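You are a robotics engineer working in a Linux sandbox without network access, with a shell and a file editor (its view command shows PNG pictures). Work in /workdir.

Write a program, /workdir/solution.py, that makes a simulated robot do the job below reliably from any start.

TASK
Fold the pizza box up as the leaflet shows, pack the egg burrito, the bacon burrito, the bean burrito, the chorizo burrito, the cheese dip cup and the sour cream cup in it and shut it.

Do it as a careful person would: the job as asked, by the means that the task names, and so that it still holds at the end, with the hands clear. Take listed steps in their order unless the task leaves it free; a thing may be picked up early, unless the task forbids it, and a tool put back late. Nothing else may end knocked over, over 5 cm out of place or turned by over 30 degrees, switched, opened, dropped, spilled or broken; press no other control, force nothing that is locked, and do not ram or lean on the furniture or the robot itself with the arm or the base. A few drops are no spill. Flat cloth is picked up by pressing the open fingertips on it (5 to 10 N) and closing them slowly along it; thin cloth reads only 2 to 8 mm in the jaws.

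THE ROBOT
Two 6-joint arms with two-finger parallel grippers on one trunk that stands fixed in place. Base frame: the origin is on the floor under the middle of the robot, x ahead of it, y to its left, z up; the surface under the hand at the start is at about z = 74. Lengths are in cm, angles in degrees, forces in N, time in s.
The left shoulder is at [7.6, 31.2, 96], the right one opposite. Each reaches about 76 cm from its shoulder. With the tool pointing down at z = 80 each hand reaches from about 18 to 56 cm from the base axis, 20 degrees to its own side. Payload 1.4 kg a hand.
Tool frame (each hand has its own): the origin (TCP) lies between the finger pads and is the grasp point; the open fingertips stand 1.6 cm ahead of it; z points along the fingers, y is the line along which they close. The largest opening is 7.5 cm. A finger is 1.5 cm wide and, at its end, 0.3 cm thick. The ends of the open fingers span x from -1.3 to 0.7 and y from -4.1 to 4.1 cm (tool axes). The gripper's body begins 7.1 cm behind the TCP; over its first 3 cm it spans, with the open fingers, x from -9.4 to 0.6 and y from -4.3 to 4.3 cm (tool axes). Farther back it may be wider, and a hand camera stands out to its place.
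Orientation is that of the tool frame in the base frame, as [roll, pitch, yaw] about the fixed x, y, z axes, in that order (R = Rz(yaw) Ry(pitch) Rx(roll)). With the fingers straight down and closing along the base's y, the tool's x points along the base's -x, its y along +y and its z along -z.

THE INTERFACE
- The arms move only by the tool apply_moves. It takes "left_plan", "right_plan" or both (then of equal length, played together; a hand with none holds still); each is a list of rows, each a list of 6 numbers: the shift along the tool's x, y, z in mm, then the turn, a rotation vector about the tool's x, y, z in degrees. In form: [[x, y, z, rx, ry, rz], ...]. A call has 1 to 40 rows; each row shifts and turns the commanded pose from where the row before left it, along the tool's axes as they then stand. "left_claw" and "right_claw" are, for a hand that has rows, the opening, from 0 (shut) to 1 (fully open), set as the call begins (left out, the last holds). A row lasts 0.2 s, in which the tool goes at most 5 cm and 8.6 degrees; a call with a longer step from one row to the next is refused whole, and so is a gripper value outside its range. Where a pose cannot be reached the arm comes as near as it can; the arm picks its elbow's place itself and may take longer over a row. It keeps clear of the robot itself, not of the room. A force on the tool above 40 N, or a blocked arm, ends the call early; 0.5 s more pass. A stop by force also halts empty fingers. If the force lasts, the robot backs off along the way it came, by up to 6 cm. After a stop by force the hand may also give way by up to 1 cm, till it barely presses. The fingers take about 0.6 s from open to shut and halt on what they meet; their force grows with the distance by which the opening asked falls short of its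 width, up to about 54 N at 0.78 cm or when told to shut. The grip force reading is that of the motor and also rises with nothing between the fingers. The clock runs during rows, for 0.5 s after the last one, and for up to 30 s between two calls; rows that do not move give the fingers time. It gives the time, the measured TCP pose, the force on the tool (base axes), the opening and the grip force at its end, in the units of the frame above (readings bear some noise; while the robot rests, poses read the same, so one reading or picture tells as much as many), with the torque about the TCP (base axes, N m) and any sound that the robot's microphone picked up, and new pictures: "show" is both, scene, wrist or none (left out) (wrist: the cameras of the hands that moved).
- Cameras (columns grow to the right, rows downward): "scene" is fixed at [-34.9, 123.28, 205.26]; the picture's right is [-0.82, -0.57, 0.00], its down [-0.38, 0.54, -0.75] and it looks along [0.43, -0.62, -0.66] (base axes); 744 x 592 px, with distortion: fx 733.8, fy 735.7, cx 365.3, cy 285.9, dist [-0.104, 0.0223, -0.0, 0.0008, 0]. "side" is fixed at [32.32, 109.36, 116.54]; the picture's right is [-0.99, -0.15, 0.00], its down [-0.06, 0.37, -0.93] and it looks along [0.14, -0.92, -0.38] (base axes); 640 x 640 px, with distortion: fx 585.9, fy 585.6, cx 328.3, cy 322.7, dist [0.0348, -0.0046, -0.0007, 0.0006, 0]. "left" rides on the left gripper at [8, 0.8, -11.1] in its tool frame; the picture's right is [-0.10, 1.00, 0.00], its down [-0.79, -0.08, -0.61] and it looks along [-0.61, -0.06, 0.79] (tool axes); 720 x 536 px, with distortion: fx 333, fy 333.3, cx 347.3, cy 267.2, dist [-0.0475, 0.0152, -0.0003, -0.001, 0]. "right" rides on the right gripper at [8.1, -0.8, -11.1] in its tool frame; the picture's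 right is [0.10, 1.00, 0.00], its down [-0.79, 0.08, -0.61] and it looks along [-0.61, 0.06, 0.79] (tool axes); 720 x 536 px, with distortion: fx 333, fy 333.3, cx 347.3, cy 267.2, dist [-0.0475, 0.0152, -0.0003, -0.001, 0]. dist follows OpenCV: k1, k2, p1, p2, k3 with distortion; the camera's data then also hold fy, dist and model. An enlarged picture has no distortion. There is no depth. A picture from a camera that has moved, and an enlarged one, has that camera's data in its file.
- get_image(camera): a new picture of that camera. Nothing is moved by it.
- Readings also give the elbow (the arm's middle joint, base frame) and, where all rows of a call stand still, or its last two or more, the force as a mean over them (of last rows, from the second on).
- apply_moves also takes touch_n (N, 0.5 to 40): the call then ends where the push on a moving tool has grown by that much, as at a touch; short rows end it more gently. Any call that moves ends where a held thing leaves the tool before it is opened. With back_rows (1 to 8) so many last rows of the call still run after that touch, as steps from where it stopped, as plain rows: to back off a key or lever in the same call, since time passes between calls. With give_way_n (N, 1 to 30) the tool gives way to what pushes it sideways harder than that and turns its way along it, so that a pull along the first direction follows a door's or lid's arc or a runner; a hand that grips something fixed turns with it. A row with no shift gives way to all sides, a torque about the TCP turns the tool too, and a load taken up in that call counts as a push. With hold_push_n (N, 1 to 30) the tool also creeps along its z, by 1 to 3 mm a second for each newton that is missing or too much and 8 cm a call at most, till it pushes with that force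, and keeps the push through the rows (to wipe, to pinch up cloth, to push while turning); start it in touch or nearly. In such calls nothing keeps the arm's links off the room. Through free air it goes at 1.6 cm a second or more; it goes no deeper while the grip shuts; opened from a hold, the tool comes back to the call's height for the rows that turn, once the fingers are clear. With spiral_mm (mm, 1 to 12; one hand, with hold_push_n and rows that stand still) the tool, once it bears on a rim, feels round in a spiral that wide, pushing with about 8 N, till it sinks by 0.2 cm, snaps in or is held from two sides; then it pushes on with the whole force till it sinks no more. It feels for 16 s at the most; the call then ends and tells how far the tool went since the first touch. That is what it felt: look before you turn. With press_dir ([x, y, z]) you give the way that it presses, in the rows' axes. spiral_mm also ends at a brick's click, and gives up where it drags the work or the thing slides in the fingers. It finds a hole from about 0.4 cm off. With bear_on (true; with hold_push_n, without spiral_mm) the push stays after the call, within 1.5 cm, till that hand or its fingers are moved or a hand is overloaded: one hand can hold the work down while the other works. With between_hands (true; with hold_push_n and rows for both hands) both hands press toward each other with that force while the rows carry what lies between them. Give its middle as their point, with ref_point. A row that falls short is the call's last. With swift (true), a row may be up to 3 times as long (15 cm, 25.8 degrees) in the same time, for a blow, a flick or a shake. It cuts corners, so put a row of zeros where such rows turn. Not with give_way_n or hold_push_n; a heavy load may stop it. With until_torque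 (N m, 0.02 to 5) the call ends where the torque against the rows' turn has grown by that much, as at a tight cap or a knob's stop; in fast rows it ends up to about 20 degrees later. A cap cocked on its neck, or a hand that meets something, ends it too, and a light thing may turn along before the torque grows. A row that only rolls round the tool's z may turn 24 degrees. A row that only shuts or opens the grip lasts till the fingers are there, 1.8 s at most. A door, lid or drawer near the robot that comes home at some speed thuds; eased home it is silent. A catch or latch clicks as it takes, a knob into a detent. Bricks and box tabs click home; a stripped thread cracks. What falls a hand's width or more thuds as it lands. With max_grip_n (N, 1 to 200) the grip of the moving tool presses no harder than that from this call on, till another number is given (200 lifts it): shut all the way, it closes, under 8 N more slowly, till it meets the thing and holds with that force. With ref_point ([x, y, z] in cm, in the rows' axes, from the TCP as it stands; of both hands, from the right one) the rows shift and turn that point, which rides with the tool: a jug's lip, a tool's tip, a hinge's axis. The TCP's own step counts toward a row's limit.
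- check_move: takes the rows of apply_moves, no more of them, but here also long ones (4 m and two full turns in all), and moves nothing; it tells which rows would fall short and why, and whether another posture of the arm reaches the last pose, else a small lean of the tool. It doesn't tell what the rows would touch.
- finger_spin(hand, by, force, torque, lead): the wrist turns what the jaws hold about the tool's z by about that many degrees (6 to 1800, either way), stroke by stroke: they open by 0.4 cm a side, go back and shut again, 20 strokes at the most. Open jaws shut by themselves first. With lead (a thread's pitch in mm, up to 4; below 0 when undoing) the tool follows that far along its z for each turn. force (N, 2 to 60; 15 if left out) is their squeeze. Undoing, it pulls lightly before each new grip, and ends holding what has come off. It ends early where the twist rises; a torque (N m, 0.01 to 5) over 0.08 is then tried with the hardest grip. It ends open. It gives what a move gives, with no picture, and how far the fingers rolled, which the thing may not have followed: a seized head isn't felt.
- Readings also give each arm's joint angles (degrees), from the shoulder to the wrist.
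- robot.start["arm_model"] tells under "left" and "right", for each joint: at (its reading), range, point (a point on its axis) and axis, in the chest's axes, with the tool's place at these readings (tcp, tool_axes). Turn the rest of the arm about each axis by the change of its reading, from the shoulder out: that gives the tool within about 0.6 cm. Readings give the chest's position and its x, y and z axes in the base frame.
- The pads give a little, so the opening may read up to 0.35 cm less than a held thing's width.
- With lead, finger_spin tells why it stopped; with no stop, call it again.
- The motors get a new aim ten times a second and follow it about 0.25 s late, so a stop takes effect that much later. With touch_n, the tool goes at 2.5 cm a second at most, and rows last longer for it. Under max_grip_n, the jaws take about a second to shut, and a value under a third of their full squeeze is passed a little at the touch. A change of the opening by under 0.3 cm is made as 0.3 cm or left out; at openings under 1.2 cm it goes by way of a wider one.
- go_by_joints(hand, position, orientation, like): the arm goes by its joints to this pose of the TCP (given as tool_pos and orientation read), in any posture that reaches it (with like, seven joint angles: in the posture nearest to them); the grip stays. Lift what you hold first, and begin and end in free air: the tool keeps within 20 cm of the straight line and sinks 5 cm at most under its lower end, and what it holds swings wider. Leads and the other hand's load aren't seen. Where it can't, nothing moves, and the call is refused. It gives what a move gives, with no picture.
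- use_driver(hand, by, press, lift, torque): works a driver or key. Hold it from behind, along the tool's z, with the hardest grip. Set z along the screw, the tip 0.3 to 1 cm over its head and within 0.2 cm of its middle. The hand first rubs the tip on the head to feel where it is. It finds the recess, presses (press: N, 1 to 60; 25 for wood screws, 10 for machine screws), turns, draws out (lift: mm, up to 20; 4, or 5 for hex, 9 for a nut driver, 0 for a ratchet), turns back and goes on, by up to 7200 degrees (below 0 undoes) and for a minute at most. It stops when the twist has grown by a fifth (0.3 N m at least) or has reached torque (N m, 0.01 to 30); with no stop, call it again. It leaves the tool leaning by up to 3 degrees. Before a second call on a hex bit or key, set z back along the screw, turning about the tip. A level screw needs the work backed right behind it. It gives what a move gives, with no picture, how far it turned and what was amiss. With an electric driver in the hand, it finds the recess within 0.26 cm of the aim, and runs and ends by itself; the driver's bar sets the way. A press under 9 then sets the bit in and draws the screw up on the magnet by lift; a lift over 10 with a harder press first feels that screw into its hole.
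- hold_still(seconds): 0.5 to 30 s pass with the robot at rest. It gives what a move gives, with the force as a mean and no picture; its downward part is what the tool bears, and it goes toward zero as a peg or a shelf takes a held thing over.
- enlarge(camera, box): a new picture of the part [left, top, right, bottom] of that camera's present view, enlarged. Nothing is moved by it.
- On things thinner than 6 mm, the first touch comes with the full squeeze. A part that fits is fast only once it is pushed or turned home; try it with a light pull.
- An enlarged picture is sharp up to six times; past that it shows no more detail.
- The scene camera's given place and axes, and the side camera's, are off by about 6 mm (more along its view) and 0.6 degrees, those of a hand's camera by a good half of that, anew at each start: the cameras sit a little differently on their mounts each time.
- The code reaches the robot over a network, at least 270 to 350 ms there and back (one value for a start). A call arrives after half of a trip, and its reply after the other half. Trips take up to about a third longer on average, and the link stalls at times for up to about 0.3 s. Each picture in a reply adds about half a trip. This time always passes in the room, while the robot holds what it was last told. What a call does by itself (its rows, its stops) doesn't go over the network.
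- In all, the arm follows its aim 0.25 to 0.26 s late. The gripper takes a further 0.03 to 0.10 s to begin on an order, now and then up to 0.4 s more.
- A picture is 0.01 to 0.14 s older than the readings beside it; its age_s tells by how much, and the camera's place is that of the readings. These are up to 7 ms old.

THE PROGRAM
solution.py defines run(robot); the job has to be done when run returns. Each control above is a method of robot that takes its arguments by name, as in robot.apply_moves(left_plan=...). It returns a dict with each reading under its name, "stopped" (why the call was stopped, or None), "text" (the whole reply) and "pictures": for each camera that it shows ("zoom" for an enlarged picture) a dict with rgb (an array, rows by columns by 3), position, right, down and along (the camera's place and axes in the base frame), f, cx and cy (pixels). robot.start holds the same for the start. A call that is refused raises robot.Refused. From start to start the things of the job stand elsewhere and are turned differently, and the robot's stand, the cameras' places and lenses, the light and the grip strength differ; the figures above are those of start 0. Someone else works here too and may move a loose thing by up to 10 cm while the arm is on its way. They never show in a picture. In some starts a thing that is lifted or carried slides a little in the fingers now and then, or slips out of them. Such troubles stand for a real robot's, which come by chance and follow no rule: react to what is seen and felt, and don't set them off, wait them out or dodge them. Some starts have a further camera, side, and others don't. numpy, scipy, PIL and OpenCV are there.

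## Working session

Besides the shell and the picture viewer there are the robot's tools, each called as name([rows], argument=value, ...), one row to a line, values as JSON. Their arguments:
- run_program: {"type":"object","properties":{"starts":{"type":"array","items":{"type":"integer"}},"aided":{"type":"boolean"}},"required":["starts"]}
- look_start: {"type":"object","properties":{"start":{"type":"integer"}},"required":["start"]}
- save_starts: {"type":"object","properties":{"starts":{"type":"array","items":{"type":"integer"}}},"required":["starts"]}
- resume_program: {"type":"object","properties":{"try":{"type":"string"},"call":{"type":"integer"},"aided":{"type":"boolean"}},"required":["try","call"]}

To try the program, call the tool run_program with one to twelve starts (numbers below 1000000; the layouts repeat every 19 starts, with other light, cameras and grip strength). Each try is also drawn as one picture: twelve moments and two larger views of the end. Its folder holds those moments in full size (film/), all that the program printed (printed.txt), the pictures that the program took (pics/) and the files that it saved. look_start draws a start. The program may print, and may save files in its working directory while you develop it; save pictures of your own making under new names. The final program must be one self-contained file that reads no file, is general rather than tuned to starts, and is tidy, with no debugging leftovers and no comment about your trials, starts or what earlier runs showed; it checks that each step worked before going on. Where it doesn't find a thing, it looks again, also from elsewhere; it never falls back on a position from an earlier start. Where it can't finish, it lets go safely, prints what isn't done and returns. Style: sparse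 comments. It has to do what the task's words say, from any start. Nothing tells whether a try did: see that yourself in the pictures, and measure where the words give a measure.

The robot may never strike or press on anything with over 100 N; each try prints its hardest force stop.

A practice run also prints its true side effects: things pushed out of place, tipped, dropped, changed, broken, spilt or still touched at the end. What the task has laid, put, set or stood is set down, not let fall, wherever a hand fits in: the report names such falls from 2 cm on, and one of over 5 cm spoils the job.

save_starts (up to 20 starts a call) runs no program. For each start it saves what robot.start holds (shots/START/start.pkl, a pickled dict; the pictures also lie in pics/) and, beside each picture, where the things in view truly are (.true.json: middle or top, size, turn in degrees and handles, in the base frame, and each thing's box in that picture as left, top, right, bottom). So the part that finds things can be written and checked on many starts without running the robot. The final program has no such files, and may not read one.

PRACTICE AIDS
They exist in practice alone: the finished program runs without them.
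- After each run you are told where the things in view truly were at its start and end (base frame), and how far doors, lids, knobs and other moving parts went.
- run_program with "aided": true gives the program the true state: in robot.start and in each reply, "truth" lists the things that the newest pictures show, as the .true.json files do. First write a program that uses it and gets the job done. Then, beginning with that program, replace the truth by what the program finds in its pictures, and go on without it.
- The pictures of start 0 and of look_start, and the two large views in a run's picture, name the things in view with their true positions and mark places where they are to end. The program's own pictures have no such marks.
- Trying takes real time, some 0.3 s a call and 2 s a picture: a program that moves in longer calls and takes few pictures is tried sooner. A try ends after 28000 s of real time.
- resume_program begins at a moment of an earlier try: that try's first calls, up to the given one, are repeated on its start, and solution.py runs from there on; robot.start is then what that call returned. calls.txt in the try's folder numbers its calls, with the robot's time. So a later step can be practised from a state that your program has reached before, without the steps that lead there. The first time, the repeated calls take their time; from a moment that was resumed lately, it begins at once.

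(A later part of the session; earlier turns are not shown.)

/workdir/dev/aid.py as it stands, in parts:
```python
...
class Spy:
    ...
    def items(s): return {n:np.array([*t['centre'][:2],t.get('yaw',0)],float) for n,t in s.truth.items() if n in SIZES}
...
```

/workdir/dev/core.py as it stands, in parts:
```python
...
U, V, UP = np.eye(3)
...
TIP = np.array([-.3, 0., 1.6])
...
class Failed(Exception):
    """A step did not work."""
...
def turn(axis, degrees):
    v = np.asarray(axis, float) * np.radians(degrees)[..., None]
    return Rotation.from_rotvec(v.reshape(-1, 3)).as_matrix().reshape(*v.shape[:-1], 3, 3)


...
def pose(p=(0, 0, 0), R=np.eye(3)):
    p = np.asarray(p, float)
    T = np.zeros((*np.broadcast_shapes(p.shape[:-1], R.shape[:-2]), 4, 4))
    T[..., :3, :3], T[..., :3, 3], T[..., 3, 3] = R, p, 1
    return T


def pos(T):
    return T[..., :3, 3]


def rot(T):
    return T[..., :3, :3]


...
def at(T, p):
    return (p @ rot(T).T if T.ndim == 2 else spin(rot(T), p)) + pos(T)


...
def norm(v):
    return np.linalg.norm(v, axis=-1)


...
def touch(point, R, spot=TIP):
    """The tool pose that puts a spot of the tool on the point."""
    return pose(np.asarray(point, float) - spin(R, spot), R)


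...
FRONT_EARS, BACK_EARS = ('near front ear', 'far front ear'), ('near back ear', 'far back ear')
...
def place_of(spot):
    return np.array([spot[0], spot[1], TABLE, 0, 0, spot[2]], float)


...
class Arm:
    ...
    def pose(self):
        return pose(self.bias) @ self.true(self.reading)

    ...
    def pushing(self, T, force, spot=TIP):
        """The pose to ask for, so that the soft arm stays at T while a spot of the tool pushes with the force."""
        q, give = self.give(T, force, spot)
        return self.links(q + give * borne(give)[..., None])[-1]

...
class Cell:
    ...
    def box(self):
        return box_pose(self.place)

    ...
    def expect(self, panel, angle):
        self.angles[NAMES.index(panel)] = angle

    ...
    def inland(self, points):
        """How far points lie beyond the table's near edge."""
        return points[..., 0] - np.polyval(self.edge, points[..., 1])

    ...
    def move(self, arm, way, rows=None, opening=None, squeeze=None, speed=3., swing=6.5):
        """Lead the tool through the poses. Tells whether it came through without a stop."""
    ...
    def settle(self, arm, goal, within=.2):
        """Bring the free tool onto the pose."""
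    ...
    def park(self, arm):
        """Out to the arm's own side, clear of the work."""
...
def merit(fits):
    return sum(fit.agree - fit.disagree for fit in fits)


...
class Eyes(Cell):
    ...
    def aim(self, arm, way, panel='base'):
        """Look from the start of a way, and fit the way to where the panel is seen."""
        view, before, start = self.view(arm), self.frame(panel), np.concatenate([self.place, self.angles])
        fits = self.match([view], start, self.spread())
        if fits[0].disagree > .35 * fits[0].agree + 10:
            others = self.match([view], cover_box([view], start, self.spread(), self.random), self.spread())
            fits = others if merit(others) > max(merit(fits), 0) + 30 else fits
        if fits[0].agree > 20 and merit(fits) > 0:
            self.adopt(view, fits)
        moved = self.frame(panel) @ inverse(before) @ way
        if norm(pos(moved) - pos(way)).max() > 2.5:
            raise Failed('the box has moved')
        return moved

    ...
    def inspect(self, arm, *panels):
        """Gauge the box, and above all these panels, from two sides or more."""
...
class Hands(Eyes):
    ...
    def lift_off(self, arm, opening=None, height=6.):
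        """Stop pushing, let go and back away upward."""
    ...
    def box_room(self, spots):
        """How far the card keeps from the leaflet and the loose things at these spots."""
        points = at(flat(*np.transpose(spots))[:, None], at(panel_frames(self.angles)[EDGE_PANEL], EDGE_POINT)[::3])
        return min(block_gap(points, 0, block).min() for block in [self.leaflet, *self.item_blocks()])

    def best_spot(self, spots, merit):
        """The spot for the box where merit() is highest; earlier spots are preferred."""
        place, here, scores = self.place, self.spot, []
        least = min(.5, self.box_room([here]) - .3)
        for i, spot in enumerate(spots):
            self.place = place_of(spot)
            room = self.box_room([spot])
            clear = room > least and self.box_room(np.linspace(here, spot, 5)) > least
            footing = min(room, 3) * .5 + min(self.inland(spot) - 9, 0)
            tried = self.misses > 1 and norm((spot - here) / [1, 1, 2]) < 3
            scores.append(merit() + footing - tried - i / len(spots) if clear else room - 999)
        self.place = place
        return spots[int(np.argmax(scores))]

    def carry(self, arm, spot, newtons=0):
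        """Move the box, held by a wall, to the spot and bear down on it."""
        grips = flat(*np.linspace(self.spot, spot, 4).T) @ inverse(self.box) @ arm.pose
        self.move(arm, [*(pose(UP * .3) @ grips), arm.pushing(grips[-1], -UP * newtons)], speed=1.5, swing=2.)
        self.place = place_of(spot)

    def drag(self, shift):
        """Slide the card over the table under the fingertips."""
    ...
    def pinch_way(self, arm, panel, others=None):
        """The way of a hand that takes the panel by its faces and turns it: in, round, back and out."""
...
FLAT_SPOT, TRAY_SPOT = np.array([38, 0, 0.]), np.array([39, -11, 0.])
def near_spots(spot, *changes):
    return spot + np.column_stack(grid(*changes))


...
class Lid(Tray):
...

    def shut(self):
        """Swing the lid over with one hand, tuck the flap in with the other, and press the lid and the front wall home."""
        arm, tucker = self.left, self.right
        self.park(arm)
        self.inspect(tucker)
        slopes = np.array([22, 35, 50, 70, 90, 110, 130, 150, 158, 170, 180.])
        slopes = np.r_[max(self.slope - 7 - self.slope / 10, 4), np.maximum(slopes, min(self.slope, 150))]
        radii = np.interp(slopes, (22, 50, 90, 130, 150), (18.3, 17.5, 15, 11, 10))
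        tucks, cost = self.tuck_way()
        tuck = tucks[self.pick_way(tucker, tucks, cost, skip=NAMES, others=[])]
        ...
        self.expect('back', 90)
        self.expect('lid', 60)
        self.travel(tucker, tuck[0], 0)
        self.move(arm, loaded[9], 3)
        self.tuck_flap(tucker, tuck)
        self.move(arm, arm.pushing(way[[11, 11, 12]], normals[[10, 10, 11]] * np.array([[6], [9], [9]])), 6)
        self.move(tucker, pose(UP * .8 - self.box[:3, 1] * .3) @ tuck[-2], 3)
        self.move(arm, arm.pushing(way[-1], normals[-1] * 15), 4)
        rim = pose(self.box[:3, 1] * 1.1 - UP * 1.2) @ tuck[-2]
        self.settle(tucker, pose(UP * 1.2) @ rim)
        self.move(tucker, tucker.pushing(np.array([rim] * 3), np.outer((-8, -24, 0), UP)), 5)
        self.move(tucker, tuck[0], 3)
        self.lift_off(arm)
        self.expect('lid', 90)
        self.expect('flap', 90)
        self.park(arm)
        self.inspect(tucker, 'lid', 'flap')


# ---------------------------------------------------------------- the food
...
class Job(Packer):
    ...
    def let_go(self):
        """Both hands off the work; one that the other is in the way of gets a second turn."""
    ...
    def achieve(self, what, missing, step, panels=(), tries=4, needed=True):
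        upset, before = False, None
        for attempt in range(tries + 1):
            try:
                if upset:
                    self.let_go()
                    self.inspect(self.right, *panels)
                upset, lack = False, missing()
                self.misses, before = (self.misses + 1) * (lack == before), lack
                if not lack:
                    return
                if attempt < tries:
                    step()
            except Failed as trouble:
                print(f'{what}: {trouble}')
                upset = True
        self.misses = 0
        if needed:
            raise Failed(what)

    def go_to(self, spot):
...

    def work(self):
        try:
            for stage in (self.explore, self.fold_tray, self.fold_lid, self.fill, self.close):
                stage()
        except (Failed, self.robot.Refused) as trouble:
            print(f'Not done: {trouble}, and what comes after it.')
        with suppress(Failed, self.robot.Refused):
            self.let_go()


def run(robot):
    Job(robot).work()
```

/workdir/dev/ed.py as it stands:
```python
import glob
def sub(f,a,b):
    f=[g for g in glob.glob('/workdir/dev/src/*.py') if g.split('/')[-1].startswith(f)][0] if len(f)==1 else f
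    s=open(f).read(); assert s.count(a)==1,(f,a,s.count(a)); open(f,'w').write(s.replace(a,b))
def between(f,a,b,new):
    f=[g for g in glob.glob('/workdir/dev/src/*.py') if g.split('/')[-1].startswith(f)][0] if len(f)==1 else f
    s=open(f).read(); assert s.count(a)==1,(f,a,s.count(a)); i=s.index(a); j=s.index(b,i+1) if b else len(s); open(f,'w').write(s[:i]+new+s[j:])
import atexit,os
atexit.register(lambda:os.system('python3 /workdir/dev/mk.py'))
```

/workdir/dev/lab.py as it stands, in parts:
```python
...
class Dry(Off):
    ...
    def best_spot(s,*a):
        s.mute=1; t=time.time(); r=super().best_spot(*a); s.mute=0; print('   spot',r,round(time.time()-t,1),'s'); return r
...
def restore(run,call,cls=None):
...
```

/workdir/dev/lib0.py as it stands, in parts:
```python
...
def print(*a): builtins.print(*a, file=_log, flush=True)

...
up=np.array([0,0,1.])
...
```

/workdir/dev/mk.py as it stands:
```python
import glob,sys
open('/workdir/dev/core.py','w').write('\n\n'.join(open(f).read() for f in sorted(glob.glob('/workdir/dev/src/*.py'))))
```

```bash
cd /workdir; dev/py - <<'EOF'
from ed import *
between('6',"    def best_spot(self, spots, merit):","    def carry(",'''    def best_spot(self, spots, merit):
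        """The spot for the box where merit() is highest. Earlier spots are preferred; if all are poor, others round them are tried."""
        def score(spot):
            self.place = place_of(spot)
            room = self.box_room([spot])
            if room < least or self.box_room(np.linspace(here, spot, 5)) < least:
                return room - 999
            tried = self.misses > 1 and norm((spot - here) / [1, 1, 2]) < 3
            return merit() + min(room, 3) * .5 + min(self.inland(spot) - 9, 0) - tried

        place, here = self.place, self.spot
        least, free = min(.5, self.box_room([here]) - .3), np.ptp(spots, axis=0) > 0
        scores = [score(spot) - i / len(spots) for i, spot in enumerate(spots)]
        for reach in ((6, 10, 18), (6, 10, 18), (2, 3, 5)):
            if max(scores) < -4:
                more = spots[np.argmax(scores)] + self.random.uniform(-1, 1, (150, 3)) * reach * free
                spots, scores = np.vstack([spots, more]), scores + [score(spot) - 1 for spot in more]
        self.place = place
        return spots[int(np.argmax(scores))]

''')
sub('5',"if norm(pos(moved) - pos(way)).max() > 2.5:","if norm(pos(moved) - pos(way)).max() > 3 + min(self.misses, 2) * .5:")
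EOF
cat > /tmp/t4.py <<'EOF'
import sys; sys.path.insert(0,'/workdir/dev')
from lab import *
for seed in range(4):
    s=restore('084_start25',244); s.random=np.random.default_rng(seed); t=time.time()
    m=lambda:min(s.pinch_way(s.right,p,[])[0] for p in FRONT_EARS)
    sp=s.best_spot(near_spots(FLAT_SPOT,(0,-2.5,2.5),(0,-4,4),(0,8,-8)),m)
    s.place=place_of(sp); print(sp,round(m(),1),round(s.box_room([sp]),1),round(time.time()-t,1))
EOF
python3 /tmp/t4.py; ls dev/*.py; ls /tmp/*.py | head -50
```

```text
[31.6 -2.3  8.5] 1.1 0.8 0.6
[32.8 -2.5  3. ] 0.9 1.3 0.7
[33.2 -4.9 -0. ] 0.4 1.4 0.8
[31.6  1.4  7.8] 1.3 1.7 0.6
dev/aid.py
dev/chk.py
dev/core.py
dev/data.py
dev/dry.py
dev/ed.py
dev/evf.py
dev/evi.py
dev/fitc.py
dev/fitk.py
dev/full_driver.py
dev/kin.py
dev/lab.py
dev/lib0.py
dev/mk.py
dev/mont.py
dev/ops.py
dev/rect.py
dev/top.py
dev/viz.py
/tmp/b.py
/tmp/c.py
/tmp/e.py
/tmp/e2.py
/tmp/f.py
/tmp/g.py
/tmp/new.py
/tmp/p.py
/tmp/pk.py
/tmp/r.py
/tmp/s.py
/tmp/t.py
/tmp/t1.py
/tmp/t2.py
/tmp/t3.py
/tmp/t4.py
/tmp/v.py
/tmp/w.py
/tmp/w2.py
/tmp/w3.py
```

```bash
cd /workdir; cat dev/dry.py; nproc; cat dev/src/1_geom.py
```

```text
import sys,pickle,json,glob,os,runpy,time,numpy as np
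from scipy.spatial.transform import Rotation as Rot
sys.path.insert(0,'/workdir/dev')
os.makedirs('/tmp/dry',exist_ok=True); os.chdir('/tmp/dry')
from rect import truth
n=sys.argv[1]
class Mock:
    Refused=Exception; dry=True
    def __init__(s):
        s.start=pickle.load(open(f'/workdir/shots/{n}/start.pkl','rb')); T=truth(n); s.c={}; s.k=0; s.rows=0
        if len(sys.argv)>2: x,y,a=map(float,sys.argv[2:5]); T['pizza box'].update(centre=[x,y,74.1],yaw=a)
        s.start['truth']=list(T.values()); s.r=dict(s.start); s.r['text']=''; s.r['stopped']=None; s.r.pop('truth')
    def apply_moves(s,**k):
        s.r=dict(s.r)
        for h in('left','right'):
            if h+'_plan' not in k: continue
            p,R=s.c.get(h) or (np.array(s.r[h+'_tool_pos']),Rot.from_euler('xyz',s.r[h+'_orientation'],degrees=True).as_matrix())
            assert 1<=len(k[h+'_plan'])<=40
            for r in k[h+'_plan']:
                assert np.linalg.norm(r[:3])<=50 and np.linalg.norm(r[3:])<=8.6,('step',h,r)
                p=p+R@np.array(r[:3])/10; R=R@Rot.from_rotvec(r[3:],degrees=True).as_matrix()
            s.c[h]=(p,R); s.rows+=len(k[h+'_plan'])+4
            s.r[h+'_tool_pos']=list(p); s.r[h+'_orientation']=list(Rot.from_matrix(R).as_euler('xyz',degrees=True))
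            s.k+=1; s.r[h+'_wrist_torque']=R@[(-1)**s.k*.8,0,0]
            if h+'_claw' in k: s.r[h+'_gripper_width']=k[h+'_claw']*7.5
        return s.r
    def get_image(s,camera): return dict(s.r,pictures={camera:s.start['pictures'].get(camera,s.start['pictures']['scene'])})
    def go_by_joints(s,**k): return s.r
    def hold_still(s,seconds): return s.r
m=Mock(); t=time.time(); runpy.run_path('/workdir/solution.py')['run'](m); print('dry ok',m.k,'calls',round(m.rows*.2),'s sim',round(time.time()-t),'s cpu')
2
"""Fold the pizza box as the leaflet shows, pack four burritos and two cups, and shut it."""
import math
import re
from collections import namedtuple
from contextlib import suppress

import cv2
import numpy as np
from scipy.optimize import least_squares
from scipy.spatial.transform import Rotation

TABLE = 74.0
U, V, UP = np.eye(3)
DOWN = np.diag([-1., 1., -1.])
TIP = np.array([-.3, 0., 1.6])
BURRITOS = ('egg burrito', 'bacon burrito', 'bean burrito', 'chorizo burrito')
CUPS = ('cheese dip cup', 'sour cream cup')
SIZES = {**{name: np.array([11.2, 4.2, 3.6]) for name in BURRITOS}, **{name: np.array([4.4, 4.4, 3.5]) for name in CUPS}}


class Failed(Exception):
    """A step did not work."""


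# ---------------------------------------------------------------- geometry

def turn(axis, degrees):
    v = np.asarray(axis, float) * np.radians(degrees)[..., None]
    return Rotation.from_rotvec(v.reshape(-1, 3)).as_matrix().reshape(*v.shape[:-1], 3, 3)


def rotvec(R):
    return np.degrees(Rotation.from_matrix(R.reshape(-1, 3, 3)).as_rotvec()).reshape(*R.shape[:-2], 3)


def pose(p=(0, 0, 0), R=np.eye(3)):
    p = np.asarray(p, float)
    T = np.zeros((*np.broadcast_shapes(p.shape[:-1], R.shape[:-2]), 4, 4))
    T[..., :3, :3], T[..., :3, 3], T[..., 3, 3] = R, p, 1
    return T


def pos(T):
    return T[..., :3, 3]


def rot(T):
    return T[..., :3, :3]


def spin(R, v):
    return (R @ np.asarray(v, float)[..., None])[..., 0]


def at(T, p):
    return (p @ rot(T).T if T.ndim == 2 else spin(rot(T), p)) + pos(T)


def inverse(T):
    R = np.swapaxes(rot(T), -1, -2)
    return pose(-spin(R, pos(T)), R)


def norm(v):
    return np.linalg.norm(v, axis=-1)


def unit(v):
    return v / np.maximum(norm(v), 1e-9)[..., None]


def touch(point, R, spot=TIP):
    """The tool pose that puts a spot of the tool on the point."""
    return pose(np.asarray(point, float) - spin(R, spot), R)


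def blend(A, B, share):
    share = np.asarray(share, float)[..., None]
    change = rotvec(np.swapaxes(rot(A), -1, -2) @ rot(B))
    return pose(pos(A) + (pos(B) - pos(A)) * share, rot(A) @ turn(change * share, 1.))


def flat(x, y, yaw, z=TABLE):
    return pose(np.stack(np.broadcast_arrays(x, y, z), -1), turn(UP, yaw))


def yaw_of(T):
    return math.degrees(math.atan2(T[1, 0], T[0, 0]))


def sin(degrees):
    return np.sin(np.radians(degrees))


def cos(degrees):
    return np.cos(np.radians(degrees))


def grid(*values):
    return [g.ravel().astype(float) for g in np.meshgrid(*values, indexing='ij')]


# ---------------------------------------------------------------- the blank

def mirrored(half):
    return half + [(-x, y) for x, y in half[::-1]]


def flipped(outline):
    return [(-x, y) for x, y in outline[::-1]]


EAR = [(.35, 0), (5.45, 0), (5.45, 4.1), (4.4, 6.), (.35, 6.)]
WING = [(.45, 0), (19.8, 0), (18., 4.65), (5.8, 4.65), (4.1, 4), (2.55, 3), (1.4, 2), (.7, 1)]
# panel: parent, hinge point and heading on the parent, outline (along the hinge, outward)
PANELS = {
    'base': (None, (0, 0), 0, mirrored([(10.15, -10.66), (10.15, 10.66)])),
    'far side': ('base', (10.15, 0), -90, mirrored([(10.3, 0), (10.3, 5.55)])),
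    'near side': ('base', (-10.15, 0), 90, mirrored([(10.3, 0), (10.3, 5.55)])),
    'far front ear': ('far side', (10.3, 0), -90, flipped(EAR)),
    'far back ear': ('far side', (-10.3, 0), 90, EAR),
    'near front ear': ('near side', (-10.3, 0), 90, EAR),
    'near back ear': ('near side', (10.3, 0), -90, flipped(EAR)),
    'front': ('base', (0, -10.66), 180, mirrored([(10.25, 0), (10.25, 5.48)])),
    'top': ('front', (0, 5.48), 0, mirrored([(10., 0), (10., .7)])),
    'inner': ('top', (0, .7), 0, mirrored([(9.9, 0), (9.7, 5.3)])),
    'back': ('base', (0, 10.66), 0, mirrored([(10.25, 0), (10.25, 5.5)])),
    'lid': ('back', (0, 5.5), 0, mirrored([(9.7, 0), (9.7, 20.3)])),
    'far wing': ('lid', (9.7, 0), -90, flipped(WING)),
    'near wing': ('lid', (-9.7, 0), 90, WING),
    'flap': ('lid', (0, 20.3), 0, mirrored([(9.1, 0), (7.9, 4.75)])),
}
NAMES = list(PANELS)
SIDES, WINGS = ('near side', 'far side'), ('near wing', 'far wing')
FRONT_EARS, BACK_EARS = ('near front ear', 'far front ear'), ('near back ear', 'far back ear')
EARS = FRONT_EARS + BACK_EARS
FRONT, LID = ('front', 'top', 'inner'), ('back', 'lid', 'flap', *WINGS)
CARD = .15
LEAST = np.where(np.isin(NAMES, EARS), -45, 0)
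MOUNTS = np.array([flat(*hinge, heading, 0 if parent else CARD) for parent, hinge, heading, _ in PANELS.values()])
OUTLINES = [np.array(panel[3], float) for panel in PANELS.values()]


def panel_frames(angles):
    """The panels' frames in the box frame (u away from the robot, v toward the lid)."""
    frames = MOUNTS @ pose(R=turn(U, angles))
    for i, (parent, *_) in enumerate(PANELS.values()):
        if parent:
            frames[..., i, :, :] = frames[..., NAMES.index(parent), :, :] @ frames[..., i, :, :]
    return frames
```

```bash
cd /workdir; for s in 20 21 23 24 27 29 28 35 37 38 52; do echo -n "$s: "; grep -E "LOOK|AIM|shut:" runs/084_start$s/log.txt | python3 -c "
import sys,re
out=[];last=None;sh=False
for l in sys.stdin:
    t=l.split('TRUE')[-1] if 'TRUE' in l else l
    m=re.search(r' top=(\d+)',t)
    if 'shut:' in l and not sh: sh=True; out.append('|shut')
    if m and int(m.group(1))>60 and m.group(1)!=last: last=m.group(1); out.append(last)
print(*out)"; done; grep "shut:" runs/084_start27/log.txt | cut -c1-230 | tail -9;  grep "shut:" runs/084_start20/log.txt | cut -c1-230 | tail -6
```

```text
20: 88 87 86 84 82 81 |shut 80 88
21: 87 86 85 84 83 82 81 80 |shut 87
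23: 87 86 85 83 82 81 |shut 90
24: 88 87 86 85 84 83 82 |shut 88
27: 80 78 77 76 75 74 |shut 81
29: 82 81 80 79 78 77 76 75 74 |shut 86
28: 88 87 86 85 84 82 |shut 83 87 86
35: 82 81 80 79 78 76 |shut 82
37: 86 85 84 83 81 79 78 77 |shut 86
38: 87 86 85 83 81 |shut 84
52: 90 89 88 87 |shut 94
#713 shut:1757 [[ 39.6 -11.2   0. ] t0 fbe=90 front=90 top=74 inner=105 lid=93 fw=91 flap=87]<logged:121 l tip=[4.2 1.5 5.5] F=[  0.7  -2.  -15.4] w=0.00 g=38
#714 settle:754<shut:1759 r tip=[  0.2 -10.2   7.5] F=[ 0.3  1.5 -3.6] w=0.00 g=36
#715 settle:759<shut:1759 r tip=[-0.2 -9.8  6.6] F=[-0.2  0.4  0.3] w=0.00 g=36
#716 settle:759<shut:1759 r tip=[-0.3 -9.9  6.8] F=[-0.1  0.4  0.3] w=0.00 g=36
#717 settle:759<shut:1759 r tip=[ 0.1 -9.8  7. ] F=[-0.2  0.2  0.4] w=0.00 g=36
#719 shut:1760 [[ 39.6 -11.2   0. ] t0 front=90 top=81 inner=98 lid=92 fw=91 flap=88]<logged:121 r tip=[ -0.2 -10.    6.1] F=[ 0.7  0.7 -1.8] w=0.00 g=36
#721 shut:1761 [[ 39.6 -11.2   0. ] t0 fbe=90 front=90 top=81 inner=98 back=89 lid=92 fw=91]<logged:121 r tip=[ -0.  -17.8  11.9] F=[-0.1 -0.2  0.5] w=0.00 g=36
#722 lift_off:1141<shut:1762 l tip=[5.  1.1 6.7] F=[-0.3 -0.7 -2.1] w=0.00 g=38
#723 lift_off:1148<shut:1762 l tip=[ 4.3  1.6 11.2] F=[-0.1  0.  -0.2] w=0.00 g=38
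#811 settle:754<shut:1759 r tip=[  0.3 -10.    7.5] F=[ 0.6  1.1 -1.9] w=0.00 g=39
#812 settle:759<shut:1759 r tip=[ 0.1 -9.9  6.9] F=[0.1 0.5 0.2] w=0.00 g=39
#814 shut:1760 [[ 39.1 -10.9   0. ] t0 front=90 top=88 inner=91 lid=93 fw=88 flap=87]<logged:121 r tip=[-0.  -9.9  6.1] F=[ 0.9  0.5 -0.8] w=0.00 g=38
#816 shut:1761 [[ 39.1 -10.9   0. ] t0 fbe=91 front=90 top=88 inner=91 back=89 lid=93 fw=88]<logged:121 r tip=[  0.2 -17.6  11.9] F=[ 0.3 -0.7  2.7] w=0.00 g=39
#817 lift_off:1141<shut:1762 l tip=[4.  1.9 5.7] F=[-0.5 -0.9 -2.6] w=0.00 g=38
#818 lift_off:1148<shut:1762 l tip=[ 3.7  2.1 11.1] F=[-0.2 -0.5 -1.5] w=0.00 g=39
```

```bash
cd /workdir; for s in 21 27 28 35; do echo == $s; dev/lg 084_start$s 0:9999 'transfer |PUT|PRINT (packing|clear)|held thing|take<|deliver<|CONFIRM' 'settle|travel<take' | cut -c1-190 | grep -B8 -A0 "did not get" | grep -v "g=0$" ; done
```

```text
== 21
#658 PUT bacon burrito [36.2 -8.6 0.6] | TRUE [35.6, -8.0, 76.1] 2.0 t0
 transfer bean burrito right ease=1.5 z=[0.0, 0.0, -1.0] roll=0.00 from [54. -38. 60.] to [36.4 -13.3 0.4] | TRUE [54.5 -37. -120. ]
#675 PUT bean burrito [36.4 -13.3 0.4] | TRUE [35.5, -12.4, 76.1] 3.0 t0
#678 CONFIRM chorizo burrito True [74.2 -19.7 116.8] [74.1 -20.1 116. ] | TRUE [72.7 -18.7 -62. ]
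 transfer chorizo burrito right ease=-3.0 z=[0.64, 0.2, -0.74] roll=-0.67 from [74.1 -20.1 116. ] to [50. -36. 60.] | TRUE [72.7 -18.7 -62. ]
 TXT 688 ['stopped in row 6 (right hand): the held thing left the tool; the commanded pose is now the measured one']
#693 CONFIRM chorizo burrito True [69.8 -20.9 102.1] [71.3 -20.5 102.1] | TRUE [70.8 -19.2 -74. ]
#694 PUT chorizo burrito [71.3 -20.5 102.1] | TRUE [70.8, -19.2, 75.8] -74.0 t0
PRINT packing the chorizo burrito: the chorizo burrito did not get to its place
#703 CONFIRM chorizo burrito True [71.3 -20.5 102.1] [72.2 -20.3 104.7] | TRUE [70.8 -19.2 -74. ]
 transfer chorizo burrito right ease=-2.9 z=[0.65, 0.17, -0.74] roll=-0.67 from [72.2 -20.3 104.7] to [50. -34. 0.] | TRUE [70.8 -19.2 -74. ]
 TXT 713 ['stopped in row 10 (right hand): the held thing left the tool; the commanded pose is now the measured one']
#720 CONFIRM chorizo burrito True [60.8 -24.3 101.2] [66.7 -24.1 58.8] | TRUE [66.2 -22.7 -116. ]
#721 PUT chorizo burrito [66.7 -24.1 58.8] | TRUE [66.2, -22.7, 75.8] -116.0 t180
PRINT packing the chorizo burrito: the chorizo burrito did not get to its place
== 27
 transfer egg burrito right ease=1.5 z=[-0.05, -0.09, -0.99] roll=0.00 from [23.3 -37.4 64.4] to [36.1 -4.2 0.4] | TRUE [24.9 -37.3 64. ]
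#580 PUT egg burrito [36.1 -4.2 0.4] | TRUE [36.8, -3.9, 76.1] 1.0 t0
 transfer bacon burrito right ease=1.5 z=[0.0, 0.0, -1.0] roll=0.00 from [48. -46. 30.] to [35.9 -8.5 0.3] | TRUE [48.7 -45.6 -150. ]
#597 PUT bacon burrito [35.9 -8.5 0.3] | TRUE [36.8, -8.5, 76.1] 180.0 t0
 transfer bean burrito right ease=1.5 z=[0.0, 0.0, -1.0] roll=0.00 from [44.3 -38. 30. ] to [36. -13. 0.3] | TRUE [45.4 -37.3 -152. ]
 TXT 608 ['stopped in row 6 (right hand): the held thing left the tool; the commanded pose is now the measured one']
#613 CONFIRM bean burrito True [44. -37. 20.] [44.3 -37.1 4.5] | TRUE [45.2 -36.6 -160. ]
#614 PUT bean burrito [44.3 -37.1 4.5] | TRUE [45.2, -36.6, 75.8] -160.0 t0
PRINT packing the bean burrito: the bean burrito did not get to its place
== 28
#47 CONFIRM cheese dip cup True [55.9 55.6 0. ] [56.1 55.8 0. ] | TRUE [55.1 55.4 -165. ]
#49 CONFIRM sour cream cup True [67.1 39.4 0. ] [67.6 39.8 0. ] | TRUE [65.9 39.5 2. ]
 transfer egg burrito right ease=1.5 z=[0.0, 0.0, -1.0] roll=0.00 from [34.9 -23.5 88.1] to [44. -44. 0.] | TRUE [34.5 -23.3 88. ]
#64 PUT egg burrito [44. -44. 0.] | TRUE [43.3, -43.5, 75.8] 0.0 t0
 transfer bean burrito right ease=1.5 z=[0.03, -0.21, -0.98] roll=0.00 from [53.8 -26. 97.9] to [56. -38. 120.] | TRUE [53.6 -25.6 -83. ]
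 TXT 72 ['stopped in row 8 (right hand): the held thing left the tool; the commanded pose is now the measured one']
#79 CONFIRM bean burrito True [55.6 -32.5 94.9] [54.4 -27.9 102.6] | TRUE [53.9 -27.6 -78. ]
#80 PUT bean burrito [54.4 -27.9 102.6] | TRUE [53.9, -27.6, 75.8] -78.0 t0
PRINT clearing the table: the bean burrito did not get to its place
 transfer bean burrito right ease=1.5 z=[0.05, -0.2, -0.98] roll=0.00 from [54.4 -27.9 102.6] to [56. -38. 120.] | TRUE [53.9 -27.6 -78. ]
#100 PUT bean burrito [56. -38. 120.] | TRUE [54.8, -37.3, 75.8] -60.0 t0
 TXT 185 ['stopped in row 4 (left hand): the held thing left the tool; the commanded pose is now the measured one']
 transfer egg burrito right ease=1.5 z=[0.0, 0.0, -1.0] roll=0.00 from [44. -44. 0.] to [36.5 -4.1 -0.2] | TRUE [43.3 -43.5 0. ]
 TXT 574 ['stopped in row 6 (right hand): the held thing left the tool; the commanded pose is now the measured one']
#581 CONFIRM egg burrito True [44.9 -34.5 0. ] [45. -39.9 7.2] | TRUE [44.3 -38.6 7. ]
#582 PUT egg burrito [45. -39.9 7.2] | TRUE [44.3, -38.6, 76.0] 7.0 t32
PRINT packing the egg burrito: the egg burrito did not get to its place
== 35
#634 PUT chorizo burrito [35.9 -18.2 0.6] | TRUE [36.4, -18.5, 76.1] 1.0 t0
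 transfer cheese dip cup left ease=1.5 z=[0.09, -0.24, -0.97] roll=0.00 from [44. 52. 0.] to [44.7 -5.9 1.1] | TRUE [45.1 51.7 102. ]
#653 PUT cheese dip cup [44.7 -5.9 1.1] | TRUE [45.2, -6.1, 76.0] -170.0 t0
#657 CONFIRM sour cream cup True [66.1 33.7 0. ] [66.1 34.1 0. ] | TRUE [66.8 33.4 175. ]
 transfer sour cream cup left ease=0.1 z=[0.54, 0.2, -0.82] roll=0.00 from [66.1 34.1 0. ] to [44.7 -13.4 0.7] | TRUE [66.8 33.4 175. ]
#671 CONFIRM sour cream cup False [62.8 32.8 0. ] [62.8 32.8 0. ] | TRUE [72.9 26.2 175. ]
#689 CONFIRM sour cream cup True [71.7 26.6 0. ] [72.3 26.4 0. ] | TRUE [72.9 26.2 175. ]
#690 PUT sour cream cup [72.3 26.4 0. ] | TRUE [72.9, 26.2, 75.7] 175.0 t0
PRINT packing the sour cream cup: the sour cream cup did not get to its place
```

```bash
cd /workdir; cat dev/src/2_vision.py
```

```text
# ---------------------------------------------------------------- pictures

class View:
    """A picture from a hand's camera."""

    def __init__(self, picture, arm):
        axes = np.column_stack([picture['right'], picture['down'], picture['along']])
        self.arm, self.reading, self.opening = arm, arm.reading, arm.opening
        self.given = inverse(arm.reading) @ pose(picture['position'], Rotation.from_matrix(axes).as_matrix())
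        self.locate()
        self.focus = np.array([picture['f'], picture.get('fy') or picture['f']])
        self.middle = np.array([picture['cx'], picture['cy']])
        self.dist = np.zeros(5) if picture.get('dist') is None else np.asarray(picture['dist'], float)
        smooth = cv2.GaussianBlur(np.asarray(picture['rgb'], np.float32), (0, 0), .9) + 4
        self.light = np.log(smooth.mean(2))
        self.light -= np.percentile(self.light[::8, ::8], 85)
        self.warmth = np.log(smooth[..., 0] / smooth[..., 2])
        green = np.log(smooth[..., 1] ** 2 / (smooth[..., 0] * smooth[..., 2]))
        rough = cv2.GaussianBlur(np.minimum(np.hypot(*np.gradient(self.light)), .08), (0, 0), 2.5)
        self.looks = np.stack([self.warmth, green, self.light, rough], -1).astype(np.float16)

    def locate(self):
        self.tool, self.mount = self.arm.true(self.reading), pose(self.arm.shift) @ self.given

    def hide(self, middles, radii):
        height, width = self.light.shape
        rays = unit(self.rays(np.stack(np.meshgrid(np.arange(2., width, 4), np.arange(2., height, 4)), -1)))
        middles = at(inverse(self.camera()), middles)
        ahead = middles[:, 2] > radii
        hidden = (rays @ middles[ahead].T > np.sqrt(norm(middles[ahead]) ** 2 - radii[ahead] ** 2)).any(-1)
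        self.looks[cv2.resize(hidden.astype(np.uint8), (width, height), interpolation=cv2.INTER_NEAREST) > 0] = np.nan

    def sample(self, points):
        """Warmth, greenness, light and roughness at the points; NaN where they are not in view."""
        local = at(inverse(self.camera()), points)
        pixels = self.pixels(local)
        seen = self.inside(pixels, 1) & (local[..., 2] > 3)
        x, y = np.moveaxis(np.where(seen[..., None], pixels + .5, 0).astype(int), -1, 0)
        return np.moveaxis(np.where(seen[..., None], self.looks[y, x] - self.arm.white, np.nan), -1, 0)

    def card(self, points):
        """1 where card is seen, -1 where the table is, and 0 where neither."""
        warmth, green, light, _ = self.sample(points)
        return np.where((light > -.85) & (warmth < .8) & (abs(green) < .5), np.clip((warmth - .17) / .1, -1, 1), 0)

    def camera(self, error=np.zeros(6)):
        return self.tool @ small_pose(error) @ self.mount

    def pixels(self, p):
        """Where points in the camera's frame appear."""
        xy = np.clip(p[..., :2] / np.maximum(p[..., 2:], 1e-3), -1.6, 1.6)
        x, y, r2 = xy[..., 0], xy[..., 1], (xy ** 2).sum(-1)
        k1, k2, p1, p2, k3 = self.dist[:5]
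        skew = np.stack([2 * p1 * x * y + p2 * (r2 + 2 * x * x), p1 * (r2 + 2 * y * y) + 2 * p2 * x * y], -1)
        return (xy * (1 + r2 * (k1 + r2 * (k2 + r2 * k3)))[..., None] + skew) * self.focus + self.middle

    def rays(self, pixels):
        ray = np.concatenate([(pixels - self.middle) / self.focus, np.ones_like(pixels[..., :1], float)], -1)
        for _ in range(6):
            ray[..., :2] += (pixels - self.pixels(ray)) / self.focus
        return ray

    def inside(self, pixels, rim=3):
        return ((pixels > rim) & (pixels < np.array(self.light.shape[::-1]) - 1 - rim)).all(-1)

    @staticmethod
    def read(image, pixels):
        pixels = pixels.astype(np.float32)
        return cv2.remap(image, pixels[..., 0], pixels[..., 1], cv2.INTER_LINEAR, borderMode=cv2.BORDER_REPLICATE)


def small_pose(error):
    return pose(error[..., 3:], turn(error[..., :3], 1.))


def edge_samples(step=.45):
    panel, point, along = [], [], []
    for i, outline in enumerate(OUTLINES):
        for a, b in zip(outline, np.roll(outline, -1, 0)):
            count = max(1, round(norm(b - a) / step))
            for share in (np.arange(count) + .5) / count:
                panel.append(i)
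                point.append([*(a + (b - a) * share), 0])
                along.append([*unit(b - a), 0])
    return np.array(panel), np.array(point), np.array(along)


EDGE_PANEL, EDGE_POINT, EDGE_ALONG = edge_samples()
# A state is: the camera's error (6), the box's x, y, z, its tilts and yaw, and the panels' angles.
ERROR, PLACE, ANGLES = slice(0, 6), slice(6, 12), slice(12, None)


def box_pose(place):
    return pose(place[..., :3], turn(UP, place[..., 5]) @ turn(U, place[..., 3]) @ turn(V, place[..., 4]))


def place_of(spot):
    return np.array([spot[0], spot[1], TABLE, 0, 0, spot[2]], float)


def frames_in_camera(view, state):
    box = inverse(view.camera(state[..., ERROR])) @ box_pose(state[..., PLACE])
    return box[..., None, :, :] @ panel_frames(state[..., ANGLES])


def card_depth(frames, rays, eyes=np.zeros((1, 3))):
    """How far along each ray from its eye it meets card, in lengths of the ray."""
    depth = np.full(len(rays), np.inf)
    for back, outline in zip(inverse(frames), OUTLINES):
        eye, way = at(back, eyes), rays @ rot(back).T
        far = -eye[:, 2] / np.where(abs(way[:, 2]) < 1e-9, 1e-9, way[:, 2])
        offset = (eye + way * far[:, None])[:, None, :2] - outline
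        side = unit(np.roll(outline, -1, 0) - outline)
        within = (side[:, 0] * offset[..., 1] - side[:, 1] * offset[..., 0] > -.05).all(1)
        depth = np.where(within & (far > 0), np.minimum(depth, far), depth)
    return depth


def outline_in_view(view, frames):
    """The edge samples that stand against the background: panel, point on it, pixel and outward direction."""
    own = frames[EDGE_PANEL]
    point = at(own, EDGE_POINT)
    across = unit(np.cross(spin(rot(own), EDGE_ALONG), point))
    across *= np.sign((across * spin(rot(own), np.cross(EDGE_ALONG, UP))).sum(1))[:, None]
    local = EDGE_POINT + UP * CARD * np.sign((across * own[:, :3, 2]).sum(1))[:, None]
    point = at(own, local)
    pixel = view.pixels(point)
    tangent = unit(view.pixels(point + .1 * spin(rot(own), EDGE_ALONG)) - pixel)
    normal = tangent[:, ::-1] * [1, -1]
    normal *= np.sign((normal * (view.pixels(point + .1 * across) - pixel)).sum(1))[:, None]
    free = np.isinf(card_depth(frames, point + .12 * across)) & np.isinf(card_depth(frames, point + .6 * across))
    keep = free & (point[:, 2] > 3) & view.inside(pixel)
    return EDGE_PANEL[keep], local[keep], pixel[keep], normal[keep]


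def card_edges(view, pixel, normal, reach):
    """How much each place along the normals looks like the step from card to table, and whether it can be seen."""
    steps = np.arange(-reach - 2, reach + 3.)
    line = pixel[:, None] + normal[:, None] * steps[:, None]
    warmth, light = view.read(view.warmth, line), view.read(view.light, line)
    seen = view.inside(line[:, 4:]) & (light[:, 4:] > -.85)
    return np.clip((warmth[:, :-4] - warmth[:, 4:] - .1) / .25, 0, 2) * seen, seen


Fit = namedtuple('Fit', 'state doubt agree disagree')


def fit_box(view, start, spread, widths=(24, 16, 11, 7, 5, 3.5, 2.5, 2, 1.6)):
    """The state near the start that lays the box's outline on the picture."""
    state, free = start.copy(), np.flatnonzero(spread)
    agree = disagree = 0
    normal_matrix = np.diag(spread[free] ** -2.)
    for width in widths:
        panel, local, pixel, normal = outline_in_view(view, frames_in_camera(view, state))
        if len(panel) < 10:
            break
        reach = int(width * 2.5) + 2
        steps = np.arange(-reach, reach + 1.)
        edge, seen = card_edges(view, pixel, normal, reach)
        peak = (edge ** .5 * np.exp(-.5 * (steps / width) ** 2)).argmax(1)
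        near = edge ** 2 * (abs(steps - steps[peak, None]) <= 4)
        offset = near @ steps / (near.sum(1) + 1e-9)
        strength = np.minimum(np.sqrt(near.max(1)), 1)
        trials = np.tile(state, (len(free) + 1, 1))
        trials[np.arange(len(free)) + 1, free] += .02
        moved = view.pixels(at(frames_in_camera(view, trials)[:, panel], local))
        slope = ((moved[1:] - moved[0]) * normal).sum(-1).T / .02
        change = np.zeros(len(free))
        for _ in range(5):
            miss = offset - slope @ change
            weight = strength / (1 + (miss / width) ** 2) ** 2 / (width * 1.5) ** 2
            normal_matrix = slope.T @ (slope * weight[:, None]) + np.diag(spread[free] ** -2.)
            change = np.linalg.solve(normal_matrix, slope.T @ (weight * offset) + (start - state)[free] / spread[free] ** 2)
        state[free] += change
        good = (strength > .3) & (abs(miss) < 2)
        agree, disagree = good.sum(), (~good & seen[:, reach]).sum()
    doubt = np.zeros((len(state), len(state)))
    doubt[np.ix_(free, free)] = np.linalg.inv(normal_matrix)
    return Fit(state, doubt, agree, disagree)


def mount_shift(view):
    """How far a hand's camera sits from its given place, from the two fingertips seen against the table."""
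    tips = np.array([(.5, side * (view.opening / 2 + .18), 1.6) for side in (-1, 1)])
    seen = []
    for x, y in view.pixels(at(inverse(view.given), tips)).astype(int):
        patch = np.exp(view.light[y - 30:y + 40, x - 30:x + 30])
        ground, finger = np.median(patch[:12]), np.percentile(patch[-20:], 15)
        if finger > .6 * ground or patch[:12].min() < .75 * ground:
            return None
        rows, columns = np.nonzero(patch < (ground + finger) / 2)
        seen.append((x - 30 + columns[rows < rows.min() + 4].mean(), y - 30 + rows.min() - .5))
    rays = unit(view.rays(np.array(seen)) @ rot(view.given).T)
    sideways = np.eye(3) - rays[:, :, None] * rays[:, None]
    shift = np.linalg.solve(sideways.sum(0) + .005 * np.eye(3), spin(sideways, tips - pos(view.given)).sum(0))
    return shift if norm(shift) < 1.6 else None


def summit(score, spots, steps):
    """The best of the spots (x, y, yaw), refined, and its score."""
    around = np.column_stack(grid(*[np.arange(-2, 3) if step else [0] for step in steps]))
    for scale in (.5, .2, .08, 0):
        scores = np.concatenate([score(flat(*part.T)[:, None]) for part in np.array_split(spots, len(spots) // 3000 + 1)])
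        best = spots[scores > scores.max() - .01 * abs(scores.max()) - 1e-9].mean(0) if scale < .5 else spots[scores.argmax()]
        spots = best + around * steps * scale
    return best, scores.max()


CELL = .3
PATCH = np.column_stack(grid(range(-160, 160), range(-160, 160), [0])).reshape(320, 320, 3) * CELL
CORNERS = np.array([np.pad(np.pad(outline, ((0, 8 - len(outline)), (0, 0)), 'edge'), ((0, 0), (0, 1))) for outline in OUTLINES])


def cover_box(views, start, spread, random):
    """The box's place and angles, near the start, at which it hides most card and least table from the views."""
    middle, free = np.array([*start[:2], TABLE]) + V * 6, np.flatnonzero(spread)
    eyes = [pos(view.camera()) for view in views]
    cards = [(view.card(PATCH + middle) * np.minimum(35 / norm(PATCH + middle - eye), 1) ** 2 * CELL ** 2).astype(np.float32)
             for view, eye in zip(views, eyes)]

    def costs(states):
        total = 2 * np.log1p(((states - start)[:, free] / spread[free]) ** 2).sum(1)
        corners = at((box_pose(states[:, :6])[:, None] @ panel_frames(states[:, 6:]))[:, :, None], CORNERS)
        for card, eye in zip(cards, eyes):
            ground = eye + (corners - eye) * (eye[2] - TABLE) / np.maximum(eye[2] - corners[..., 2:], 2)
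            for i, outlines in enumerate((((ground - middle)[..., [1, 0]] / CELL + 160) * 16).astype(np.int32, order='C')):
                mask = np.zeros(card.shape, np.uint8)
                for outline in outlines:
                    cv2.fillConvexPoly(mask, outline, 1, shift=4)
                total[i] -= cv2.mean(card, mask)[0] * cv2.countNonZero(mask)
        return total

    pool = np.tile(start, (40, 1))
    pool[1:] += spread * random.normal(size=pool[1:].shape) * random.uniform(.5, 4, (39, 1))
    pool[:, 6:] = np.clip(pool[:, 6:], LEAST, 130)
    cost = costs(pool)
    for _ in range(70):
        best, one, other = pool[np.argsort(cost)[random.integers(6, size=40)]], *pool[random.integers(40, size=(2, 40))]
        trials = np.where(random.random(pool.shape) < .7, pool + (best - pool + one - other) * random.uniform(.3, .9, (40, 1)), pool)
        jumps = spread * random.standard_cauchy(pool.shape) * (random.random(pool.shape) < .5 / len(free))
        trials = np.where(random.random(pool.shape) < .02, start, trials + np.clip(jumps, -10 * spread, 10 * spread))
        trials[:, 6:] = np.clip(trials[:, 6:], LEAST, 130)
        trial_cost = costs(trials)
        pool[trial_cost < cost], cost = trials[trial_cost < cost], np.minimum(cost, trial_cost)
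    return pool[cost.argmin()]


LEAFLET = pose(R=turn(V, -60))
SKETCHES = np.array([(h, a, 0) for h in (22.6, 14.2) for a in (15.2, 5, -5.3, -15.6)] + [(5.2, a, 0) for a in (15.2, 2.5, -13.1)])


def find_leaflet(views):
    """The leaflet's foot from its eleven sketches, and how many of them the best view shows."""
    points = at(LEAFLET, (SKETCHES + np.array([0, 4.7, -4.7])[:, None, None] * V).reshape(-1, 3))

    def counts(T):
        warmth = np.array([view.sample(at(T, points))[0] for view in views]).reshape(len(views), -1, 3, len(SKETCHES))
        return np.nansum(np.clip((warmth[:, :, 0] - warmth[:, :, 1:].max(2)) / .2, -.5, 1), -1)

    spots = np.column_stack(grid(np.arange(44, 88, 1.5), np.arange(-30, 31, 1.5), range(-30, 31, 5)))
    spot = summit(lambda T: counts(T).sum(0), spots, (1.5, 1.5, 5))[0]
    return spot, counts(flat(*spot)[None, None]).max()


# Warmth and greenness of each thing's colour.
TINTS = dict(zip(BURRITOS + CUPS, np.array([(1.15, .95), (.93, -.92), (-.16, 1.1), (1.2, .16), (1.1, .8), (-.05, .03)])))
LABEL = np.column_stack(grid((-1.9, -.7, .7, 1.9), (-1.1, 0, 1.1), [1.6]))
FOIL = np.column_stack(grid((2.8, 3.7, 4.6), (-1.2, 0, 1.2), [1.3]))
BESIDE = np.column_stack(grid((-4.5, -3, -1.5, 0, 1.5, 3, 4.5), (-2.7, 2.7), [0]))
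RING = spin(turn(UP, np.arange(0, 360, 22.5)), U)


def tinted(name, warmth, green):
    along = (warmth * TINTS[name][0] + green * TINTS[name][1]) / norm(TINTS[name]) ** 2
    across = abs(warmth * TINTS[name][1] - green * TINTS[name][0]) / norm(TINTS[name]) ** 2
    return np.clip((along - .4) * 5, 0, 1) * np.clip((.4 * along - across) * 10, 0, 1)


def likeness(view, name, T):
    """How much the view looks like the thing at each pose (1 at most)."""
    if name in BURRITOS:
        eye = at(inverse(T), pos(view.camera())) - UP * 1.8
        T = T @ pose(UP * 1.8, turn(U, -np.degrees(np.arctan2(eye[..., 1], eye[..., 2]))))
        label, beside, *ends = (view.sample(at(T, points)) for points in (LABEL, BESIDE, FOIL, FOIL * [-1, 1, 1]))
        parts = [tinted(name, *label[:2]), 1 - np.maximum(np.clip(beside[3] / .05, 0, 1), tinted(name, *beside[:2])) * .5]
        parts += [np.clip(foil[3] / .025, 0, 1) * (abs(foil[0]) < .3) * (abs(foil[1]) < .3) for foil in ends]
    else:
        middle, top, groove, rim, beside, far = (view.sample(at(T, RING * radius + UP * 3.5)) for radius in (.6, 1.4, 1.87, 2.1, 2.55, 5))
        if name == CUPS[0]:
            inner, step = tinted(name, *top[:2]) * tinted(name, *middle[:2]), np.clip((top[0] - rim[0]) / .8, 0, 1)
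        else:
            inner = (abs(top[0]) < .2) * np.clip(2.6 + top[2] * 4, 0, 1) * np.clip(1.5 - abs(top[2] - np.roll(middle[2], 8, -1)) / .08, 0, 1)
            step = (.8 + .15 * np.clip((rim[2] - beside[2] - rim[0] + beside[0]) / .15, -1, 1)
                    + .15 * np.clip((top[2] + rim[2] - 2 * groove[2]) / .1, -1, 1))
        edge = np.clip((np.minimum(rim[3], np.roll(rim[3], 8, -1)) - .003) / .009, 0, 1)
        parts = [inner, step, edge, edge, 1 - np.clip(far[3] / .04, 0, 1) * .7]
    counts = [np.maximum(np.isfinite(part).sum(-1), .8 * part.shape[-1]) for part in parts]
    return np.prod([np.maximum(np.nansum(part, -1) / count, 0) for part, count in zip(parts, counts)], 0)


def on_leaflet(leaflet, eye, points):
    """Whether what shows at the points from the eye would be the leaflet."""
    eye, points = at(inverse(leaflet[0]), eye), at(inverse(leaflet[0]), points)
    hits = eye + (points - eye) * eye[2] / np.maximum(eye[2] - points[:, 2:], 1e-6)
    return (points[:, 2] < 3) & (abs(hits[:, :2]) < leaflet[1][:2] + .5).all(1)


def find_item(view, name, middle, reach, leaflet):
    """The spot (x, y, yaw) within reach of the middle where the view shows the thing best, and how well."""
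    x, y = grid(*[np.arange(m - r, m + r, .6) for m, r in zip(middle, np.broadcast_to(reach, 2))])
    tops = np.column_stack([x, y, x * 0 + TABLE + 3.4])
    warmth, green, light, _ = view.sample(tops)
    coloured = (abs(warmth) < .2) & (light > -.5) if name == CUPS[1] else tinted(name, warmth, green) > .3
    eye = pos(view.camera())
    likely = np.flatnonzero(coloured & (unit(eye - tops)[:, 2] > .45) & ~on_leaflet(leaflet, eye, tops))
    if not len(likely):
        return np.array([*middle[:2], 0.]), 0.
    spots = np.array([(x[i], y[i], yaw) for i in likely for yaw in (range(0, 180, 15) if name in BURRITOS else [0])])
    return summit(lambda T: likeness(view, name, T), spots, (.6, .6, 15 * (name in BURRITOS)))
```

```bash
cd /workdir; dev/py - <<'EOF'
from ed import *
between('8',"        rim = pose(self.box[:3, 1] * 1.1 - UP * 1.2) @ tuck[-2]\n",None,"""        self.move(tucker, tuck[0], 3)
        self.lift_off(arm)
        self.expect('lid', 90)
        self.expect('flap', 90)
        self.park(arm)
        self.press_rim(tucker, tuck)
        self.inspect(tucker, 'lid', 'flap')
""")
sub('8','''    def shut(self):
''','''    def press_rim(self, arm, tuck):
        """Press the front wall's top home, inner edge first, since holding the box by it draws its tabs up."""
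        rim = touch(at(tuck[-2], TIP) + self.box[:3, 1] * 1.1 - UP * 1.2, turn(self.box[:3, 0], -6) @ rot(tuck[-2]))
        self.settle(arm, pose(UP * 1.2) @ rim)
        self.move(arm, arm.pushing(np.array([rim] * 3), np.outer((-8, -25, 0), UP)), 5)
        self.move(arm, tuck[0], 3)

    def shut(self):
''')
between('z',"    def work(self):","def run(robot):",'''    def work(self):
        stages = {'finding the things': self.explore, 'folding the tray': self.fold_tray, 'folding the lid': self.fold_lid,
                  'packing the food': self.fill, 'shutting the box': self.close}
        try:
            for name, stage in list(stages.items()):
                stage()
                del stages[name]
        except (Failed, self.robot.Refused) as trouble:
            print(f'Stopped: {trouble}. Not done: {", ".join(stages)}.')
        with suppress(Failed, self.robot.Refused):
            self.let_go()


''')
sub('z',"            raise Failed(what)\n","            raise Failed(f'{what} did not work')\n")
EOF
tail -32 dev/src/8_lid.py; python3 -m pyflakes dev/core.py 2>&1 | head; cat dev/chk.py | head -30; awk 'length>140' dev/core.py | wc -l; awk '{print length}' dev/core.py | sort -n | tail -3
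```

```text
        arm, tucker = self.left, self.right
        self.park(arm)
        self.inspect(tucker)
        slopes = np.array([22, 35, 50, 70, 90, 110, 130, 150, 158, 170, 180.])
        slopes = np.r_[max(self.slope - 7 - self.slope / 10, 4), np.maximum(slopes, min(self.slope, 150))]
        radii = np.interp(slopes, (22, 50, 90, 130, 150), (18.3, 17.5, 15, 11, 10))
        tucks, cost = self.tuck_way()
        tuck = tucks[self.pick_way(tucker, tucks, cost, skip=NAMES, others=[])]
        ways, cost, normals = self.lid_way(slopes, radii)
        ways = np.concatenate([pose(self.box[:3, 1] * 6 + UP * 2) @ ways[:, :1], ways], 1)
        apart = self.own_room(arm, ways[:, -3:], 0, [tuck[-1]])[0].min(1)
        way = ways[self.pick_way(arm, ways, cost - np.minimum(apart, 1) * 3, others=[], skip=LID)]
        loaded = arm.pushing(way[1:], normals * (22 / radii)[:, None])
        self.park(tucker)
        self.travel(arm, way[0], 0)
        self.move(arm, way[1], 6)
        self.move(arm, loaded[1:9], 3)
        self.expect('back', 90)
        self.expect('lid', 60)
        self.travel(tucker, tuck[0], 0)
        self.move(arm, loaded[9], 3)
        self.tuck_flap(tucker, tuck)
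        self.move(arm, arm.pushing(way[[11, 11, 12]], normals[[10, 10, 11]] * np.array([[6], [9], [9]])), 6)
        self.move(tucker, pose(UP * .8 - self.box[:3, 1] * .3) @ tuck[-2], 3)
        self.move(arm, arm.pushing(way[-1], normals[-1] * 15), 4)
        self.move(tucker, tuck[0], 3)
        self.lift_off(arm)
        self.expect('lid', 90)
        self.expect('flap', 90)
        self.park(arm)
        self.press_rim(tucker, tuck)
        self.inspect(tucker, 'lid', 'flap')
python3.13: No module named pyflakes
import sys,pickle,numpy as np,glob
sys.path.insert(0,'/workdir/dev')
from lib0 import ik,fk,KJ
import builtins
np.set_printoptions(precision=2,suppress=True,linewidth=200)
D=pickle.load(open(glob.glob(f'/workdir/runs/{sys.argv[1]}_*')[0]+'/data.pkl','rb'))
for h,p,R,pc,Rc,qj,F,T in D:
    q,_=ik(h,p,R); qc,_=ik(h,pc,Rc); J=fk(h,q)[2]
    tau=np.array([np.dot(np.cross(a,(p-o)/100),F)+np.dot(a,T) for o,a in J])
    print(h[0],'dq',qc-q,' Kdq',np.radians(qc-q)*KJ,' tau',-tau, 'Fz',F[2])
7
145
146
152
```

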